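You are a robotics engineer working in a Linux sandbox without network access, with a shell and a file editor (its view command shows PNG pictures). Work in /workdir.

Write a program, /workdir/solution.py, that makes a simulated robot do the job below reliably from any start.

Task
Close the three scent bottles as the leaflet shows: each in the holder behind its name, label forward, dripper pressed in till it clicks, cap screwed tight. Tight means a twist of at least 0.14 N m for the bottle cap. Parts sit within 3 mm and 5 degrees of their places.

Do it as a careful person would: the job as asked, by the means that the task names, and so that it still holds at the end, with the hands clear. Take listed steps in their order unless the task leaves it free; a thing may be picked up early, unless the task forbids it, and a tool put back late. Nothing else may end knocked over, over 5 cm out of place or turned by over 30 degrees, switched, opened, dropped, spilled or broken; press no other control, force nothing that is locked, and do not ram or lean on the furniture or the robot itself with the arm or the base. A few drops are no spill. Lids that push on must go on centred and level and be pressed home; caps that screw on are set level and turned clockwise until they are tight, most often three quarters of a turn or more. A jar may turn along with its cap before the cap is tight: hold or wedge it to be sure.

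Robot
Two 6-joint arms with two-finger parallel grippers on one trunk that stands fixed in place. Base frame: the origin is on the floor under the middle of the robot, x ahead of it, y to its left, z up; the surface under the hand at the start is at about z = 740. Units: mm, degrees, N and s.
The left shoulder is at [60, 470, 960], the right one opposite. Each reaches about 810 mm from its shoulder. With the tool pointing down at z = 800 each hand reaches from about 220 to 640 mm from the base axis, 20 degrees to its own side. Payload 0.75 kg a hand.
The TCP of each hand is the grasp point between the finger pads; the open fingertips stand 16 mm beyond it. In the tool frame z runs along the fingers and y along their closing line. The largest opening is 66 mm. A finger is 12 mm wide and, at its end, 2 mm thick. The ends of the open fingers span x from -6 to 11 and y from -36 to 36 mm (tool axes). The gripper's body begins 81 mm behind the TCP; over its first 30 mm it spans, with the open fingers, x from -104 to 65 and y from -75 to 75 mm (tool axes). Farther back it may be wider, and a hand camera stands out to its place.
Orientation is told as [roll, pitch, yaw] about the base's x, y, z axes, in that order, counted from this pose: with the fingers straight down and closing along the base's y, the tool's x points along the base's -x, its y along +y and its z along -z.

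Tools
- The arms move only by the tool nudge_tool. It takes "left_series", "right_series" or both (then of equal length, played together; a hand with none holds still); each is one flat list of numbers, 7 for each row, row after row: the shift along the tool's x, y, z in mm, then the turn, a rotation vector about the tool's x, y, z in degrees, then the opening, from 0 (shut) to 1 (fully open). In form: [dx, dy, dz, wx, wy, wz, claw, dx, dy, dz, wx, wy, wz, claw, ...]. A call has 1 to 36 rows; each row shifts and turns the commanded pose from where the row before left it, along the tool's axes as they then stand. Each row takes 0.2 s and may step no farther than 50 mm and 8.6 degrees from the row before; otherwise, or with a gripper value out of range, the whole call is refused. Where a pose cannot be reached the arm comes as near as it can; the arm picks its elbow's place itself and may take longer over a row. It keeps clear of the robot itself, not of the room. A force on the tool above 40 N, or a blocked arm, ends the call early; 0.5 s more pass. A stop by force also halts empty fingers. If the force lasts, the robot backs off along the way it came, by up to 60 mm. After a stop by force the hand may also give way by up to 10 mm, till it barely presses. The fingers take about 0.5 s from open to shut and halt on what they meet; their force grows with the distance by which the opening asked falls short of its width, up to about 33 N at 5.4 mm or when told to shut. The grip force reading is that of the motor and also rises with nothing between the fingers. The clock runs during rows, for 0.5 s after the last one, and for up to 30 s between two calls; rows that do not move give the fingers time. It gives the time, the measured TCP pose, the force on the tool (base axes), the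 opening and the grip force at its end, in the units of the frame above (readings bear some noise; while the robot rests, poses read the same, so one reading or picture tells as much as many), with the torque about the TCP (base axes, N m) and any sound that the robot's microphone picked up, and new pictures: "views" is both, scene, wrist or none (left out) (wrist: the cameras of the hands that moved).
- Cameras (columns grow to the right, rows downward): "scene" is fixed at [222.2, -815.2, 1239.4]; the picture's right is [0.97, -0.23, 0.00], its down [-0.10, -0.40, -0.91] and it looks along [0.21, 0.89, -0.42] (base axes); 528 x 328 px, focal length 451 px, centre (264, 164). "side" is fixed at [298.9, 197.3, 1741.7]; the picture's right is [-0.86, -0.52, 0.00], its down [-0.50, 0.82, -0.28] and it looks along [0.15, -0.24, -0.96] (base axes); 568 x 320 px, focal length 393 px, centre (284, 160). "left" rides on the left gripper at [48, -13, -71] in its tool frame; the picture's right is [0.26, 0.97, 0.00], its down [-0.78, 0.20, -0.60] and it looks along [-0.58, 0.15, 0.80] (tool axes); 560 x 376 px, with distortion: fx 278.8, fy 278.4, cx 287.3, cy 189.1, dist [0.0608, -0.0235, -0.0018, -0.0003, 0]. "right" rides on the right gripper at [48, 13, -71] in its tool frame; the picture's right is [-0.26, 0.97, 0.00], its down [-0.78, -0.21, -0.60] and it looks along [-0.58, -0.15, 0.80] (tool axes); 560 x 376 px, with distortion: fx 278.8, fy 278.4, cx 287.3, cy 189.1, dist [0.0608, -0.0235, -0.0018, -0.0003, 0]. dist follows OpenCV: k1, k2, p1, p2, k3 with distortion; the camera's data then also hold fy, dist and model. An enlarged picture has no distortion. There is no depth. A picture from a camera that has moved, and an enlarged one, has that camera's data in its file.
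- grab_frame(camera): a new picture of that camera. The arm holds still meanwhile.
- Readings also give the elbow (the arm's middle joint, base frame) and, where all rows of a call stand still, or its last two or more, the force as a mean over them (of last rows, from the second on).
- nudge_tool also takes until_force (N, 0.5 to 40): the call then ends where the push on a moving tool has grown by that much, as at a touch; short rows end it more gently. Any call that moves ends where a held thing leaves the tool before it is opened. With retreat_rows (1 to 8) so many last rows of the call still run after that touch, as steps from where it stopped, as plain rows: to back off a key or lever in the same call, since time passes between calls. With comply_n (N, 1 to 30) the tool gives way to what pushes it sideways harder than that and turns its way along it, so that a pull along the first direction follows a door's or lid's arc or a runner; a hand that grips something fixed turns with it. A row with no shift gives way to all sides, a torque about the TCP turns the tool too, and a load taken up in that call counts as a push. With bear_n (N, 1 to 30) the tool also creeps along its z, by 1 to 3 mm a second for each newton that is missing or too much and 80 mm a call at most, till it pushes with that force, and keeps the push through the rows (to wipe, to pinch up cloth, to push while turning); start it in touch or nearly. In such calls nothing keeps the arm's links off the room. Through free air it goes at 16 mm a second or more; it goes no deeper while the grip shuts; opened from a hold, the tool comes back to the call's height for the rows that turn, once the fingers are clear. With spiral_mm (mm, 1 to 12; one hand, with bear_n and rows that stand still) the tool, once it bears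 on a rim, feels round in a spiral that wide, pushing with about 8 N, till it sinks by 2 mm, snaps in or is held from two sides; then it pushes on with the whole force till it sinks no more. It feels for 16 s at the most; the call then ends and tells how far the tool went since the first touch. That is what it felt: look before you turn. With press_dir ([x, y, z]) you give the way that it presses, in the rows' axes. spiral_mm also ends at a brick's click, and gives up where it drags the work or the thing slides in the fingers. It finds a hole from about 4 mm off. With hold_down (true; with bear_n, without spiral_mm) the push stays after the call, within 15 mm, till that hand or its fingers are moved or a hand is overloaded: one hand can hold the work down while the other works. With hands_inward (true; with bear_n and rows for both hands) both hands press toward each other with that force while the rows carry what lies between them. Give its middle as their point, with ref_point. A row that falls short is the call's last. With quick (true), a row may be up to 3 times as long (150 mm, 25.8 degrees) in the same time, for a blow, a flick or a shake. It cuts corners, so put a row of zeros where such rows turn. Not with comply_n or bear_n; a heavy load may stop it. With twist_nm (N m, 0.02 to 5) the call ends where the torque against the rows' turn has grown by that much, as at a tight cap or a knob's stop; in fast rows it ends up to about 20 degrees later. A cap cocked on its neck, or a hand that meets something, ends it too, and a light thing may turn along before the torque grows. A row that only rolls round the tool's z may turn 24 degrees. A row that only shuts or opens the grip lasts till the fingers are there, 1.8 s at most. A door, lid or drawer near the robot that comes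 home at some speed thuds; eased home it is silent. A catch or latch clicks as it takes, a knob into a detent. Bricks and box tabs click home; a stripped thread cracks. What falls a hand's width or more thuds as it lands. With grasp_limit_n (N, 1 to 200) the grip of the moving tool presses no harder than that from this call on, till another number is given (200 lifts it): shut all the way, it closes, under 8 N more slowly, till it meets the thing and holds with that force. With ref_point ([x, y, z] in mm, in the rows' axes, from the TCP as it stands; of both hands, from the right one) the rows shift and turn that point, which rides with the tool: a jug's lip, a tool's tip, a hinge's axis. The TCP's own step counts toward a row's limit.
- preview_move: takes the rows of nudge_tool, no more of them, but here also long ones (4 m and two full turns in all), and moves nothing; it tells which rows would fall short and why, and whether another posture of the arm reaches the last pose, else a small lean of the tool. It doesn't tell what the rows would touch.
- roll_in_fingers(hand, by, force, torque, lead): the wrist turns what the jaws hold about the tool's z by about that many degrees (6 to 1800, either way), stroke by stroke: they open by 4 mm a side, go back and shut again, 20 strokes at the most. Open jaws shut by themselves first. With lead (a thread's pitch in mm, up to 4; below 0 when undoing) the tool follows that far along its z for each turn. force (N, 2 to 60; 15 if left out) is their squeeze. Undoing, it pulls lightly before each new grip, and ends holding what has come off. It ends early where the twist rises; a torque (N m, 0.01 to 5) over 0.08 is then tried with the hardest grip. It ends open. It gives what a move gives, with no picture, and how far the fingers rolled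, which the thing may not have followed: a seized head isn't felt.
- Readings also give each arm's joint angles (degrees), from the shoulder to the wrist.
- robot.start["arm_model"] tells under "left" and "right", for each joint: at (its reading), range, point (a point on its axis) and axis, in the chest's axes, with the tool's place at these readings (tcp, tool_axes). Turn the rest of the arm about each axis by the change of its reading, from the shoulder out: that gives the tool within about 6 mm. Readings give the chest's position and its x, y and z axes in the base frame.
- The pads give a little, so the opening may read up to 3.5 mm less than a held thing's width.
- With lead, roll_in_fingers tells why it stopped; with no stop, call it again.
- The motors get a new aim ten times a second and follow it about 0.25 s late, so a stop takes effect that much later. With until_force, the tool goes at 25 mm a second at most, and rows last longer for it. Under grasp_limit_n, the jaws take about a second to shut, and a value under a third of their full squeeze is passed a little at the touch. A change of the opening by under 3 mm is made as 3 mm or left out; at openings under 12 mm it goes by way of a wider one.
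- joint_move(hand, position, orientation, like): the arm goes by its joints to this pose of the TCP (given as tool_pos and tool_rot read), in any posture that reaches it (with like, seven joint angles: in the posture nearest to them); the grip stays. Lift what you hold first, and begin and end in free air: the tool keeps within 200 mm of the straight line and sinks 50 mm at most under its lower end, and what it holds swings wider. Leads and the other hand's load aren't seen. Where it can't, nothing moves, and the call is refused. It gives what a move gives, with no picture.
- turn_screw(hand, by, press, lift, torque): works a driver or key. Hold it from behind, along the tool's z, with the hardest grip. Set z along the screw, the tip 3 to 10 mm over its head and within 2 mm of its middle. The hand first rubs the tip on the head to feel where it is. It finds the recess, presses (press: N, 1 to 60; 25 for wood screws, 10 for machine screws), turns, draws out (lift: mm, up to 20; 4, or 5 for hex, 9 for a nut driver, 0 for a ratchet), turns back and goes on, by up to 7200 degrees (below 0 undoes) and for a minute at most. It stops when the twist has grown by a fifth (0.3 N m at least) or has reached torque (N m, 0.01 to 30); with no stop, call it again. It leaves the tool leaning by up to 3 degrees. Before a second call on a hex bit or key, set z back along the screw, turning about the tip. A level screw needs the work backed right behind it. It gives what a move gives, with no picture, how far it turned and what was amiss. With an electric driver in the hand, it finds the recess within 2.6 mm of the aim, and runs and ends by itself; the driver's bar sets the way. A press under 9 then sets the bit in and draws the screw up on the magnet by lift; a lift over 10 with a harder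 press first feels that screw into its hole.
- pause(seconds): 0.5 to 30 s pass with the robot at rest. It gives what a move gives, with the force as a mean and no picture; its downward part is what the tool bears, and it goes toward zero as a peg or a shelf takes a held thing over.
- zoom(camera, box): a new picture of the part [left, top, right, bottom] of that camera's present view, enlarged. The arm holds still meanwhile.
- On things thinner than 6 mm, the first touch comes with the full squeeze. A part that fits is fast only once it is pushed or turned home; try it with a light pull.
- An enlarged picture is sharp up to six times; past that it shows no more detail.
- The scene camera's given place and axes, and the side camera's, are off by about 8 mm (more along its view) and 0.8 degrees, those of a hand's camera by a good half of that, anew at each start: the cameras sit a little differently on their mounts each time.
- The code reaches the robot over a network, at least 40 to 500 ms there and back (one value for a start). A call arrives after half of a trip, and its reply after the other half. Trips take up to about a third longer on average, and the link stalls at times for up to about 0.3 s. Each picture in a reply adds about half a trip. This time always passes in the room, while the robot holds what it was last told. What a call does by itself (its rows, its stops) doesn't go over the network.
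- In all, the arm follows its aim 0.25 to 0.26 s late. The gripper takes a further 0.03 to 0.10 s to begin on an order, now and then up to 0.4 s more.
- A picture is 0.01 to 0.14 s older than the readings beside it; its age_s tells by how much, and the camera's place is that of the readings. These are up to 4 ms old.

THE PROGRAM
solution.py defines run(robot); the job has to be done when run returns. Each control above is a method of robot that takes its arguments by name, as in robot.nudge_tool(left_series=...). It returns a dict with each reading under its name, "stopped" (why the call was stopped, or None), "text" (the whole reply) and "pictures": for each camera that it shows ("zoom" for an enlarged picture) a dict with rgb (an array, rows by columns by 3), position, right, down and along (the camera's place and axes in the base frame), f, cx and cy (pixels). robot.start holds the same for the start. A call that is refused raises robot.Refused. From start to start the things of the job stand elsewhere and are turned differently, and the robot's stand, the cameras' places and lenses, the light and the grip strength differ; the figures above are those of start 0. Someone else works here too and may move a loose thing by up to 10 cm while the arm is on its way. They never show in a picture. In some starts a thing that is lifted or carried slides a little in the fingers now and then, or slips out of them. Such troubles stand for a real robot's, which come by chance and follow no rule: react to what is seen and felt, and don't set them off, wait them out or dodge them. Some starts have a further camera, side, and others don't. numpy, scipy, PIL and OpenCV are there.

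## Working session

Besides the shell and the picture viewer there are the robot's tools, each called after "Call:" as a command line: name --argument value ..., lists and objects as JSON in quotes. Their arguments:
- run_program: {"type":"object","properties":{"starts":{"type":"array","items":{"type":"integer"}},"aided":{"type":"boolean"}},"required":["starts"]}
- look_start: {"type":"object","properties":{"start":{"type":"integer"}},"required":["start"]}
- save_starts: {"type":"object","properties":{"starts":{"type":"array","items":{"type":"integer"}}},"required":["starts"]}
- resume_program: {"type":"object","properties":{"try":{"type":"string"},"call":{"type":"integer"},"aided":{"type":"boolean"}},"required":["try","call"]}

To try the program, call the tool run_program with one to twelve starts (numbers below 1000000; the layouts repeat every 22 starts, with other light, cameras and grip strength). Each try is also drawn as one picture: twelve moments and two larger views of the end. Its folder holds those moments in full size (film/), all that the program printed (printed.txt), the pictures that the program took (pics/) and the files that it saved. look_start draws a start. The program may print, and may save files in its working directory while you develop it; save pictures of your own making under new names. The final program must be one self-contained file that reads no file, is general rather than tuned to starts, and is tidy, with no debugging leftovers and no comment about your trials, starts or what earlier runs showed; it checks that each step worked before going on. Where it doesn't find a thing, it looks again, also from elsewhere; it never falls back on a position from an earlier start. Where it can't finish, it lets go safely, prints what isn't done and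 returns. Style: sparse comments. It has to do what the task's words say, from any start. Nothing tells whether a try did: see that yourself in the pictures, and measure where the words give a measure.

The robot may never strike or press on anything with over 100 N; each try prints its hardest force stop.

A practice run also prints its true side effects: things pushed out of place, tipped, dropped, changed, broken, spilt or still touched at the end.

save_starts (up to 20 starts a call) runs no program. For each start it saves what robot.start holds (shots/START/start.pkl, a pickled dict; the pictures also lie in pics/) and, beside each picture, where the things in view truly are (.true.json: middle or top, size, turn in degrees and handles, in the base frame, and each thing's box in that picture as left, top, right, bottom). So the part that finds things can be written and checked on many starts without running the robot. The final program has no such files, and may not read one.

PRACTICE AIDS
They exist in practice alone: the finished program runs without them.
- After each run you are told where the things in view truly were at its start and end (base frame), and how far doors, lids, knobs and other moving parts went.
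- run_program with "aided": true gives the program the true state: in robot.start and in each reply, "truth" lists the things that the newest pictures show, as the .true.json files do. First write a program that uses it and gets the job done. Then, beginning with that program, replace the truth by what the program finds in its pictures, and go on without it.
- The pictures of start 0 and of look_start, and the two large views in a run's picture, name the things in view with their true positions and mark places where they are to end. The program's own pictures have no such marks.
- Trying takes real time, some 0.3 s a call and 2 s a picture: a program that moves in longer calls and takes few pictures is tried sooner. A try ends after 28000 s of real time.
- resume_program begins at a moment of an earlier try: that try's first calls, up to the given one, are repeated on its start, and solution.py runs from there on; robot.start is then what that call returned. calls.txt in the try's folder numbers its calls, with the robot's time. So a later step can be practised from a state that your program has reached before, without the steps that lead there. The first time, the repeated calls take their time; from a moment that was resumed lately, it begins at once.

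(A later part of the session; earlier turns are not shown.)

Call:
run_program --starts '[0]' --aided true

```text
start 0: the program ran to its end; ended at 185 s after 144 calls; force stops 0; side effects: none; picture: runs/006_start0/film.png
truly, at the start (base frame, mm): spearmint scent bottle middle [539.0, 193.0, 788.0], turned -77.0 degrees; eucalyptus scent bottle middle [631.0, 71.0, 788.0], turned -12.0 degrees; rosemary scent bottle middle [351.0, 125.0, 788.0], turned -63.0 degrees; dripper middle [405.0, -26.0, 752.0], turned -77.0 degrees; bottle cap middle [388.0, -213.0, 755.0], turned 76.0 degrees; dripper middle [344.0, -68.0, 752.0], turned 115.0 degrees; bottle cap middle [554.0, -212.0, 755.0], turned 72.0 degrees; dripper middle [489.0, -237.0, 752.0], turned 102.0 degrees; bottle cap middle [507.0, -283.0, 755.0], turned 104.0 degrees; foot cup middle [448.0, -410.0, 752.0], turned -86.0 degrees; square tube middle [618.0, -330.0, 790.0], turned -87.0 degrees
truly, at the end (base frame, mm): spearmint scent bottle middle [539.0, 193.0, 788.0], turned -77.0 degrees; eucalyptus scent bottle middle [631.0, 71.0, 788.0], turned -12.0 degrees; rosemary scent bottle middle [351.0, 125.0, 788.0], turned -63.0 degrees; dripper middle [405.0, -26.0, 752.0], turned -77.0 degrees; bottle cap middle [388.0, -213.0, 755.0], turned 76.0 degrees; dripper middle [344.0, -68.0, 752.0], turned 115.0 degrees; bottle cap middle [554.0, -212.0, 755.0], turned 72.0 degrees; dripper middle [489.0, -237.0, 752.0], turned 102.0 degrees; bottle cap middle [507.0, -283.0, 755.0], turned 104.0 degrees; foot cup middle [448.0, -410.0, 752.0], turned -86.0 degrees; scent bottle leaflet middle [819.0, 77.0, 873.0], turned -85.0 degrees; pattern screen middle [543.0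, -395.0, 750.0], turned -96.0 degrees; notched rail middle [475.0, 355.0, 750.0], turned -90.0 degrees; square tube middle [618.0, -330.0, 790.0], turned -87.0 degrees; notched rail middle [423.0, 355.0, 750.0], turned -90.0 degrees; guide lid middle [448.0, -640.0, 748.0], turned -95.0 degrees
   step [-0.11  0.06  2.81] [-0.23 -0.32  0.14]
[144s #109]   step [ 0.04 -0.02  2.94] [-0.1  -0.3   0.05]
[145s #110]   step [0.97 0.16 2.47] [-0.11 -0.3   0.03]
[146s #111]   step [-0.09 -0.61  2.24] [0.14 0.02 0.02]
[147s #112]   step [-1.23 -0.18 -2.17] [0.22 0.1  0.04]
[149s #113]   move [1.43 1.36 0.14] [-0.25 -0.17 -0.14]
[151s #114]   move [1.54 0.89 2.31] [-0.11 -0.31  0.18]
[151s #114] {1: array([ 0.41,  0.57,  0.6 , -0.15, -0.11,  0.73]), -1: array([-0.05, -1.7 , -0.62, -0.78, -0.63, -0.23])}
[153s #115] sweep [ 0.37  2.17 -0.38] [0.46 0.36 0.04]
[154s #116]   corr [ 0.55  1.8  -0.04] [ 0.37 -0.02  0.25]
[155s #117]   corr [-0.3   0.1  -1.84] [-0.23  0.01  0.36]
[156s #118]   corr [ 0.09  1.87 -0.25] [ 0.17  0.43 -0.03]
[157s #119]   corr [ 1.36 -0.73  3.24] [-0.56 -0.62  0.24]
[158s #120]   corr [-0.08  0.6   3.06] [ 0.06 -0.02  0.27]
[159s #121]   corr [1.02 1.75 0.22] [-0.01 -0.03  0.15]
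[160s #122]   step [ 0.86  1.39 -1.42] [ 0.13 -0.07  0.16]
[161s #123]   step [ 0.92 -0.21  0.76] [-0.29 -0.16  0.21]
[161s #124]   step [ 0.53 -0.54  2.14] [-0.4  -0.25  0.02]
[162s #125]   step [-0.06 -0.33  1.33] [ 0.09 -0.06 -0.34]
[163s #126]   step [ 0.63 -0.86  3.79] [-0.14 -0.08  0.02]
[164s #127]   step [ 0.73 -0.47  1.69] [ 0.08 -0.13 -0.08]
[166s #128]   move [-0.   -0.48  0.37] [-0.    0.02  0.  ]
[168s #129]   move [-0.26  0.87 -2.25] [ 0.04  0.06 -0.25]
[168s #129] {1: array([ 0.15,  0.53,  0.49, -0.26, -0.02,  0.25]), -1: array([-0.13, -1.99, -0.51, -0.53, -0.4 , -0.03])}
[171s #130] sweep [-0.08 -0.68  0.11] [-0.17 -0.13 -0.17]
[172s #131]   corr [-0.51 -0.19  0.36] [ 0.1   0.02 -0.01]
[173s #132]   corr [-0.82  0.46 -1.02] [0.06 0.18 0.19]
[173s #133]   corr [0.02 0.41 0.02] [ 0.14 -0.04  0.16]
[174s #134]   corr [ 1.18 -0.62  1.69] [ 0.01 -0.21  0.02]
[175s #135]   corr [ 0.62 -0.54  1.99] [-0.18 -0.12 -0.  ]
[176s #136]   corr [0.25 0.54 0.56] [-0.22  0.03  0.  ]
[177s #137]   step [ 0.41  1.27 -0.93] [0.24 0.18 0.1 ]
[178s #138]   step [ 0.72 -0.63  0.59] [-0.06  0.13  0.13]
[179s #139]   step [ 1.02 -1.42  2.22] [-0.44 -0.23  0.06]
[180s #140]   step [ 0.68 -1.04 -0.09] [-0.26 -0.15 -0.05]
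[180s #141]   step [-1.6   0.29 -1.77] [ 0.33  0.22 -0.46]
[181s #142]   step [1.58 1.93 1.13] [ 0.1  -0.22  0.27]
[183s #143]   move [-0.72  0.57 -1.99] [ 0.33 -0.01 -0.1 ]
[185s #144]   move [-0.75  0.5  -1.3 ] [-0.06  0.1  -0.09]
[185s #144] {1: array([ 0.19,  0.6 ,  0.34, -0.18, -0.13,  0.44]), -1: array([-0.21, -2.12, -0.55, -0.76, -0.29, -0.21])}
```

```bash
cd /workdir; d=$(ls -d runs/* | tail -1); head -c 5000 $d/printed.txt
```

```text
[0s #0] (0, 1, 2) [545. -26. 740.] 0.0 1.26
[72s #52] calibration [0.55 0.3  0.91 0.18 0.87 0.91 0.55 0.62 0.48 0.43 0.6  0.43 0.57 1.51 0.84 0.31] [537.48 -33.07 740.  ] -0.0 [-1.    0.09 -0.44  3.69  1.03  1.81 -0.02  0.05 -0.16  0.03 -0.67  0.01  0.43  1.09 -6.73 -0.16  0.36  0.06 -2.98 -0.48  3.24  0.09  0.05  0.39] [ 0.81 -0.65 -0.61 -2.36  1.41 -1.44 -0.    0.02 -0.15 -0.49 -0.06  0.01 -0.43 -1.09 -7.74 -0.2   0.03 -0.39 -9.65 -2.31 11.27  0.33  0.24  0.54]
[72s #52] 5.71
[80s #54] sweep [-0.64 -0.04  4.57] [ 0.04 -0.25  0.08]
[81s #55]   corr [0.94 0.97 6.11] [ 0.73 -0.43  0.2 ]
[82s #56]   corr [-1.96  0.25  1.25] [ 0.04 -0.01  0.02]
[83s #57]   corr [ 0.32 -0.62  4.27] [ 0.02 -0.26  0.17]
[84s #58]   corr [-0.16  0.6   2.68] [ 0.12 -0.47  0.05]
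[84s #59]   corr [-0.06  0.1   2.16] [ 0.17 -0.27  0.07]
[85s #60]   corr [-0.18  0.14  1.85] [ 0.22 -0.22  0.12]
[86s #61]   step [0.13 0.04 3.27] [ 0.02 -0.13  0.12]
[87s #62]   step [-0.15 -0.34 -0.22] [-0.05 -0.05  0.12]
[88s #63]   step [ 0.02 -0.4  -1.43] [-0.11  0.02  0.11]
[89s #64]   step [-0.2   1.17  1.07] [ 0.03  0.11 -0.1 ]
[90s #65]   step [0.45 0.79 3.74] [ 0.22 -0.24  0.14]
[91s #66]   step [-0.75 -0.62 -0.51] [-0.26  0.17  0.15]
[92s #67]   move [-0.08  0.79  0.76] [ 0.32 -0.15 -0.03]
[94s #68]   move [0.06 0.41 0.87] [ 0.31 -0.16 -0.01]
[94s #68] {1: array([0.14, 0.72, 0.27, 0.02, 0.23, 0.08]), -1: array([-0.16, -1.97, -0.48, -0.06, -0.41, -0.08])}
[97s #69] sweep [-0.47  0.53  2.89] [ 0.34 -0.41  0.21]
[98s #70]   corr [-0.8  -0.34  3.37] [ 0.15 -0.14  0.06]
[98s #71]   corr [0.13 0.29 3.01] [ 0.14 -0.12  0.05]
[99s #72]   corr [ 1.19 -0.43  0.46] [-0.08 -0.35  0.08]
[100s #73]   corr [ 0.   -0.16  0.03] [-0.18 -0.07 -0.  ]
[101s #74]   corr [-0.45  0.51  3.11] [ 0.05 -0.13  0.19]
[102s #75]   corr [-0.73 -0.28  1.5 ] [ 0.13 -0.03 -0.03]
[103s #76]   step [-0.29 -0.48 -0.33] [-0.03  0.14 -0.08]
[104s #77]   step [ 0.68 -0.44  2.3 ] [-0.01 -0.25  0.1 ]
[105s #78]   step [-0.03  0.2   2.13] [ 0.   -0.24  0.  ]
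[106s #79]   step [ 0.45 -0.29 -0.61] [-0.04  0.05 -0.03]
[106s #80]   step [ 0.19  0.13 -1.13] [-0.03  0.05  0.07]
[107s #81]   step [ 0.2 -0.   0.3] [-0.04  0.07 -0.04]
[109s #82]   move [-0.32  1.    2.15] [ 0.21 -0.17  0.28]
[111s #83]   move [-1.5  -0.41 -0.19] [ 0.22 -0.17  0.23]
[111s #83] {1: array([ 0.24,  0.6 ,  0.66, -0.14, -0.06,  0.18]), -1: array([-0.2 , -2.26, -0.14, -0.22, -0.67, -0.01])}
[114s #84] sweep [0.95 1.81 3.46] [ 0.21 -0.07  0.2 ]
[115s #85]   corr [0.98 1.8  3.  ] [ 0.27 -0.12  0.2 ]
[116s #86]   corr [0.08 1.27 1.79] [ 0.17 -0.13  0.16]
[116s #87]   corr [-0.03  0.53  1.18] [ 0.06 -0.14  0.21]
[117s #88]   corr [ 0.29 -0.9  -6.55] [-0.6   0.31 -0.01]
[118s #89]   corr [-0.08  0.1   0.1 ] [ 0.09  0.11 -0.01]
[119s #90]   corr [-1.55  1.58 -1.22] [ 0.16 -0.02 -0.05]
[120s #91]   step [-0.41  0.06  2.78] [ 0.12 -0.37  0.28]
[121s #92]   step [0.61 0.69 5.78] [ 0.23 -0.37  0.21]
[122s #93]   step [0.58 0.02 1.37] [-0.   -0.21  0.2 ]
[123s #94]   step [-0.1  -1.26 -2.19] [-0.46  0.19 -0.07]
[124s #95]   step [1.3  0.84 1.98] [ 0.12 -0.04 -0.16]
[124s #96]   step [0.76 0.86 0.46] [ 0.1  -0.21  0.22]
[126s #97]   move [-1.11  1.04  2.69] [ 0.15 -0.09  0.45]
[128s #98]   move [-0.82  0.46  1.28] [0.31 0.01 0.04]
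[128s #98] {1: array([0.25, 0.66, 0.33, 0.2 , 0.14, 0.01]), -1: array([-0.09, -2.06, -0.82, -0.24, -0.41, -0.29])}
[136s #100] sweep [1.3  0.2  0.58] [-0.14 -0.24  0.17]
[137s #101]   corr [-0.13  0.46 -0.99] [-0.2   0.12  0.15]
[138s #102]   corr [0.08 0.96 0.46] [0.11 0.07 0.2 ]
[139s #103]   corr [ 0.66 -0.3   1.35] [-0.09 -0.32  0.03]
[140s #104]   corr [ 0.44 -0.27  1.14] [-0.03 -0.25  0.01]
[141s #105]   corr [-1.13  1.07 -1.54] [ 0.05  0.55 -0.1 ]
[142s #106]   corr [ 1.15 -0.55 -0.21] [-0.3  -0.39 -0.  ]
[142s #107]   step [-0.1   0.15  2.83] [-0.11 -0.44 -0.03]
[143s #108]   step [-0.11  0.06  2.81] [-0.23 -0.32  0.14]
[144s #109]   step [ 0.04 -0.02  2.94] [-0.1  -0.3   0.05]
[145s #110]   step [0.97 0.16 2.47] [-0.11 -0.3   0.03]
[146s #111]   step [-0.09 -0.61  2.24] [0.14 0.02 0.02]
[147s #112]   step [-1.23 -0.18 -2.17] [0.22 0.1  0.04]
[149s #113]   move [1.43 1.36 0.14] [-0.25 -0.17 -0.14]
[151s #114]   move [1.54 0.89 2.31] [-0.11 -0.31  0.18]
[151s #114] {1: array([ 0.41,  0.57,  0.6 , -0.15, -0.11,  0.73]), -1: array([-0.05, -1.7 , -0.62, -0.78, -0.63, -0.23])}
[153s #115] sweep [ 0.37  2.17 -0.38] [0.46 0.36 0.04]
[154s #116]   corr [ 0.55  1.8  -0.04] [ 0.37 -0.02  0.25]
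[155s #117]   corr [-0.3   0.1  -1.84] [-0.23  0.01  0.36]
[156s #118]   corr [ 0.09  1.87 -0.25] [ 0.17  0.43 -0.03]
[157s #119]   corr [ 1.36 -0.73  3.24] [-0.56 -0.62  0.24]
[158s #120]   corr [-0.08  0.6   3.06] [ 0.06 -0.02  0.27]
[159s #121]   corr [1.02 1.75 0.22] [-0.01 -0.03  0.15]
[160s #122]   step [ 0.86  1.39 -1.42] [ 0.13 -0.07  0.16]
[161s #123]   step [ 0.92 -0.21  0.76] [-0.29 -0.16  0.21]
[161s #124]   step [ 0.53 -0.54  2.14] [-0.4  -0.25  0.02]
[162s #125]   step [-0.06 -0.33  1.33] [ 0.09 -0.06 -0.3
```

```bash
cd /workdir && wc -l src/*.py dev/*.py && cat src/a_base.py src/b_shapes.py
```

```text
    89 src/a_base.py
    97 src/b_shapes.py
   193 src/c_view.py
   273 src/d_arm.py
   117 src/e_calib.py
    68 src/f_cell.py
    29 dev/base0.py
     6 dev/build.py
   837 dev/core.py
    23 dev/dbg.py
    19 dev/fing0.py
    36 dev/fing1.py
    10 dev/fing2.py
    33 dev/fit0.py
    33 dev/fit1.py
    30 dev/hold0.py
    26 dev/kin0.py
    11 dev/mont.py
    76 dev/pnp0.py
    19 dev/t1.py
    29 dev/vis0.py
  2054 total
"""Seat three scent bottles in their holder, press in the drippers and screw on the caps."""
import itertools

import cv2
import numpy as np
from scipy import ndimage
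from scipy.optimize import least_squares
from scipy.spatial.transform import Rotation

TABLE = 740.0
UP = np.array([0.0, 0.0, 1.0])
TOOL_DOWN = np.diag([-1.0, 1.0, -1.0])
SCENTS = ("spearmint", "eucalyptus", "rosemary")


class Trouble(Exception):
    """A step did not work out."""


# ---------------------------------------------------------------- geometry

def vec(*values):
    return np.array(values, float)


def norm(v):
    return np.linalg.norm(v, axis=-1)


def unit(v):
    return v / np.maximum(norm(v), 1e-9)[..., None]


def wrap(angle, period=360.0):
    return (angle + period / 2) % period - period / 2


def turn(degrees):
    return Rotation.from_rotvec(degrees, degrees=True).as_matrix()


def turn_of(matrix):
    return Rotation.from_matrix(matrix).as_rotvec(degrees=True)


def heading_of(v):
    return np.degrees(np.arctan2(v[..., 1], v[..., 0]))


def tool_axes(heading, tilt):
    """Fingers leaning by tilt from straight down towards heading, their closing line level."""
    heading, tilt = np.broadcast_arrays(heading, tilt)
    angles = np.stack([-tilt, heading], -1).reshape(-1, 2)
    return (Rotation.from_euler("yz", angles, degrees=True).as_matrix() @ TOOL_DOWN).reshape(heading.shape + (3, 3))


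class Pose:
    def __init__(self, R=np.eye(3), p=(0, 0, 0)):
        self.R, self.p = np.array(R, float), np.array(p, float)

    def __matmul__(self, other):
        return Pose(self.R @ other.R, self.R @ other.p + self.p)

    def __call__(self, points):
        return points @ self.R.T + self.p

    def inv(self):
        return Pose(self.R.T, -self.p @ self.R)

    def shifted(self, shift):
        return Pose(self.R, self.p + shift)

    def turned(self, degrees, pivot):
        Q = turn(degrees)
        return Pose(Q @ self.R, Q @ (self.p - pivot) + pivot)

    @property
    def yaw(self):
        return float(heading_of(self.R[:, 0]))

    @property
    def lean(self):
        return float(np.degrees(np.arccos(np.clip(self.R[2, 2], -1, 1))))


def standing(x, y, z=TABLE, yaw=0.0):
    return Pose(turn(UP * yaw), (x, y, z))


# ---------------------------------------------------------------- shapes

DARK, AMBER, PALE = vec(-0.7, -0.7, 0), vec(-0.2, -0.9, -0.4), vec(-0.3, 0.1, 1.0)
TAG_COLOURS = (vec(-1, 1, 0), vec(-1, 0, 1), vec(1, -1.2, 0))


def ring(radius, z, n=40):
    a = np.arange(n) * 2 * np.pi / n
    return np.c_[radius * np.cos(a), radius * np.sin(a), np.full(n, z)]


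def lathe(*profile):
    return np.vstack([ring(radius, z) for radius, z in profile])


def box(x, y, z):
    return np.array(list(itertools.product(x, y, z)), float)


def rounded_box(half, height, r):
    ball = unit(np.array([v for v in itertools.product((0, 0.5, 1), repeat=3) if max(v) == 1]))
    corner = ball * r + vec(half - r, half - r, height / 2 - r)
    return np.vstack([corner * s for s in box((-1, 1), (-1, 1), (-1, 1))]) + UP * height / 2


def rectangle_mark(centre, u, v, colour, step=4.0):
    """Edge samples of a flat patch with half sides u and v, seen from the side of u x v."""
    points, outward = [], []
    for a, b in ((u, v), (-u, v), (v, u), (-v, u)):
        along = np.linspace(2.5 - norm(b), norm(b) - 2.5, int(2 * norm(b) / step))
        points += [centre + a + s * unit(b) for s in along]
        outward += [unit(a)] * len(along)
    return np.array(points), np.array(outward), unit(np.cross(u, v)), colour


def circle_mark(radius, z, colour):
    return ring(radius, z, 28), ring(1, 0, 28), UP, colour


class Shape:
    """Convex parts that make the outline, and flat marks on the surface."""

    def __init__(self, parts, colour=None, marks=()):
        self.parts, self.colour, self.marks = parts, colour, list(marks)
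        self.points = np.vstack(parts)
        self.middle = (self.points.min(0) + self.points.max(0)) / 2
        self.height = self.points[:, 2].max()


HOLDER_HEIGHT, POCKET_PITCH, POCKET_HALF, TAG_AHEAD = 28.0, 72.0, 20.8, 37.0
BOTTLE_HEIGHT = 96.0


def holder_shape(order):
    marks = []
    for slot, scent in enumerate(order):
        y = (1 - slot) * POCKET_PITCH
        marks.append(rectangle_mark(vec(-TAG_AHEAD, y, HOLDER_HEIGHT + 0.3), vec(11.05, 0, 0), vec(0, 33, 0),
                                    TAG_COLOURS[scent]))
        marks.append(rectangle_mark(vec(0, y, HOLDER_HEIGHT), vec(POCKET_HALF, 0, 0), vec(0, POCKET_HALF, 0), DARK))
    return Shape([box((-52, 34), (-108, 108), (0, HOLDER_HEIGHT))], marks=marks)


def bottle_shape(scent=None):
    """The label is on the -x face."""
    marks = [circle_mark(7.5, BOTTLE_HEIGHT, DARK)]
    if scent is not None:
        marks.append(rectangle_mark(vec(-20.1, 0, 37), vec(0, 0, 22), vec(0, 16, 0), LABEL_COLOURS[scent]))
    parts = [rounded_box(20, 72, 3), lathe((18, 72), (11, 80)), lathe((11.5, 80), (11.5, BOTTLE_HEIGHT))]
    return Shape(parts, AMBER, marks)


LABEL_COLOURS = (vec(-0.5, 1, 0), vec(-0.5, 0, 1), vec(1, 0, 0))
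CAP = Shape([lathe((15, 0), (15, 29), (14, 30))], DARK)
DRIPPER = Shape([lathe((6.5, 0), (7.5, 1), (7.5, 10)), lathe((10.5, 10), (10.5, 17)), lathe((4, 17), (2.7, 24))], PALE)
FINGER_EDGES = np.array([[[8.5, 1.7, 16], [14.9, 14.3, -14]], [[8.5, 0, 16], [-1.5, 0, 16]],
                         [[-1.5, 0, 16], [-11.2, 2.5, -14]]])
FINGER = np.array([[8.5, 0, 16], [-1.5, 0, 16], [8.5, 1.7, 16], [-1.5, 1.7, 16], [14.9, 14.3, -14], [-11.2, 14.3, -14],
                   [22.5, 3.5, -50], [-23, 5.5, -50], [22.5, 26, -50], [-23, 26, -50]])


def finger_parts(opening):
    return [(FINGER + vec(0, opening / 2, 0)) * vec(1, side, 1) for side in (-1, 1)]


class Body:
    """A shape at a pose; slack is the doubt in its turn (degrees) and place (mm), about its pivot."""

    def __init__(self, shape, pose, slack=(0,) * 6, pivot=None):
        self.shape, self.pose, self.slack = shape, pose, np.array(slack, float)
        self.pivot = shape.middle if pivot is None else pivot
        self.match, self.seen = 0.0, 0

    def solids(self):
        return [self.pose(part) for part in self.shape.parts]
```

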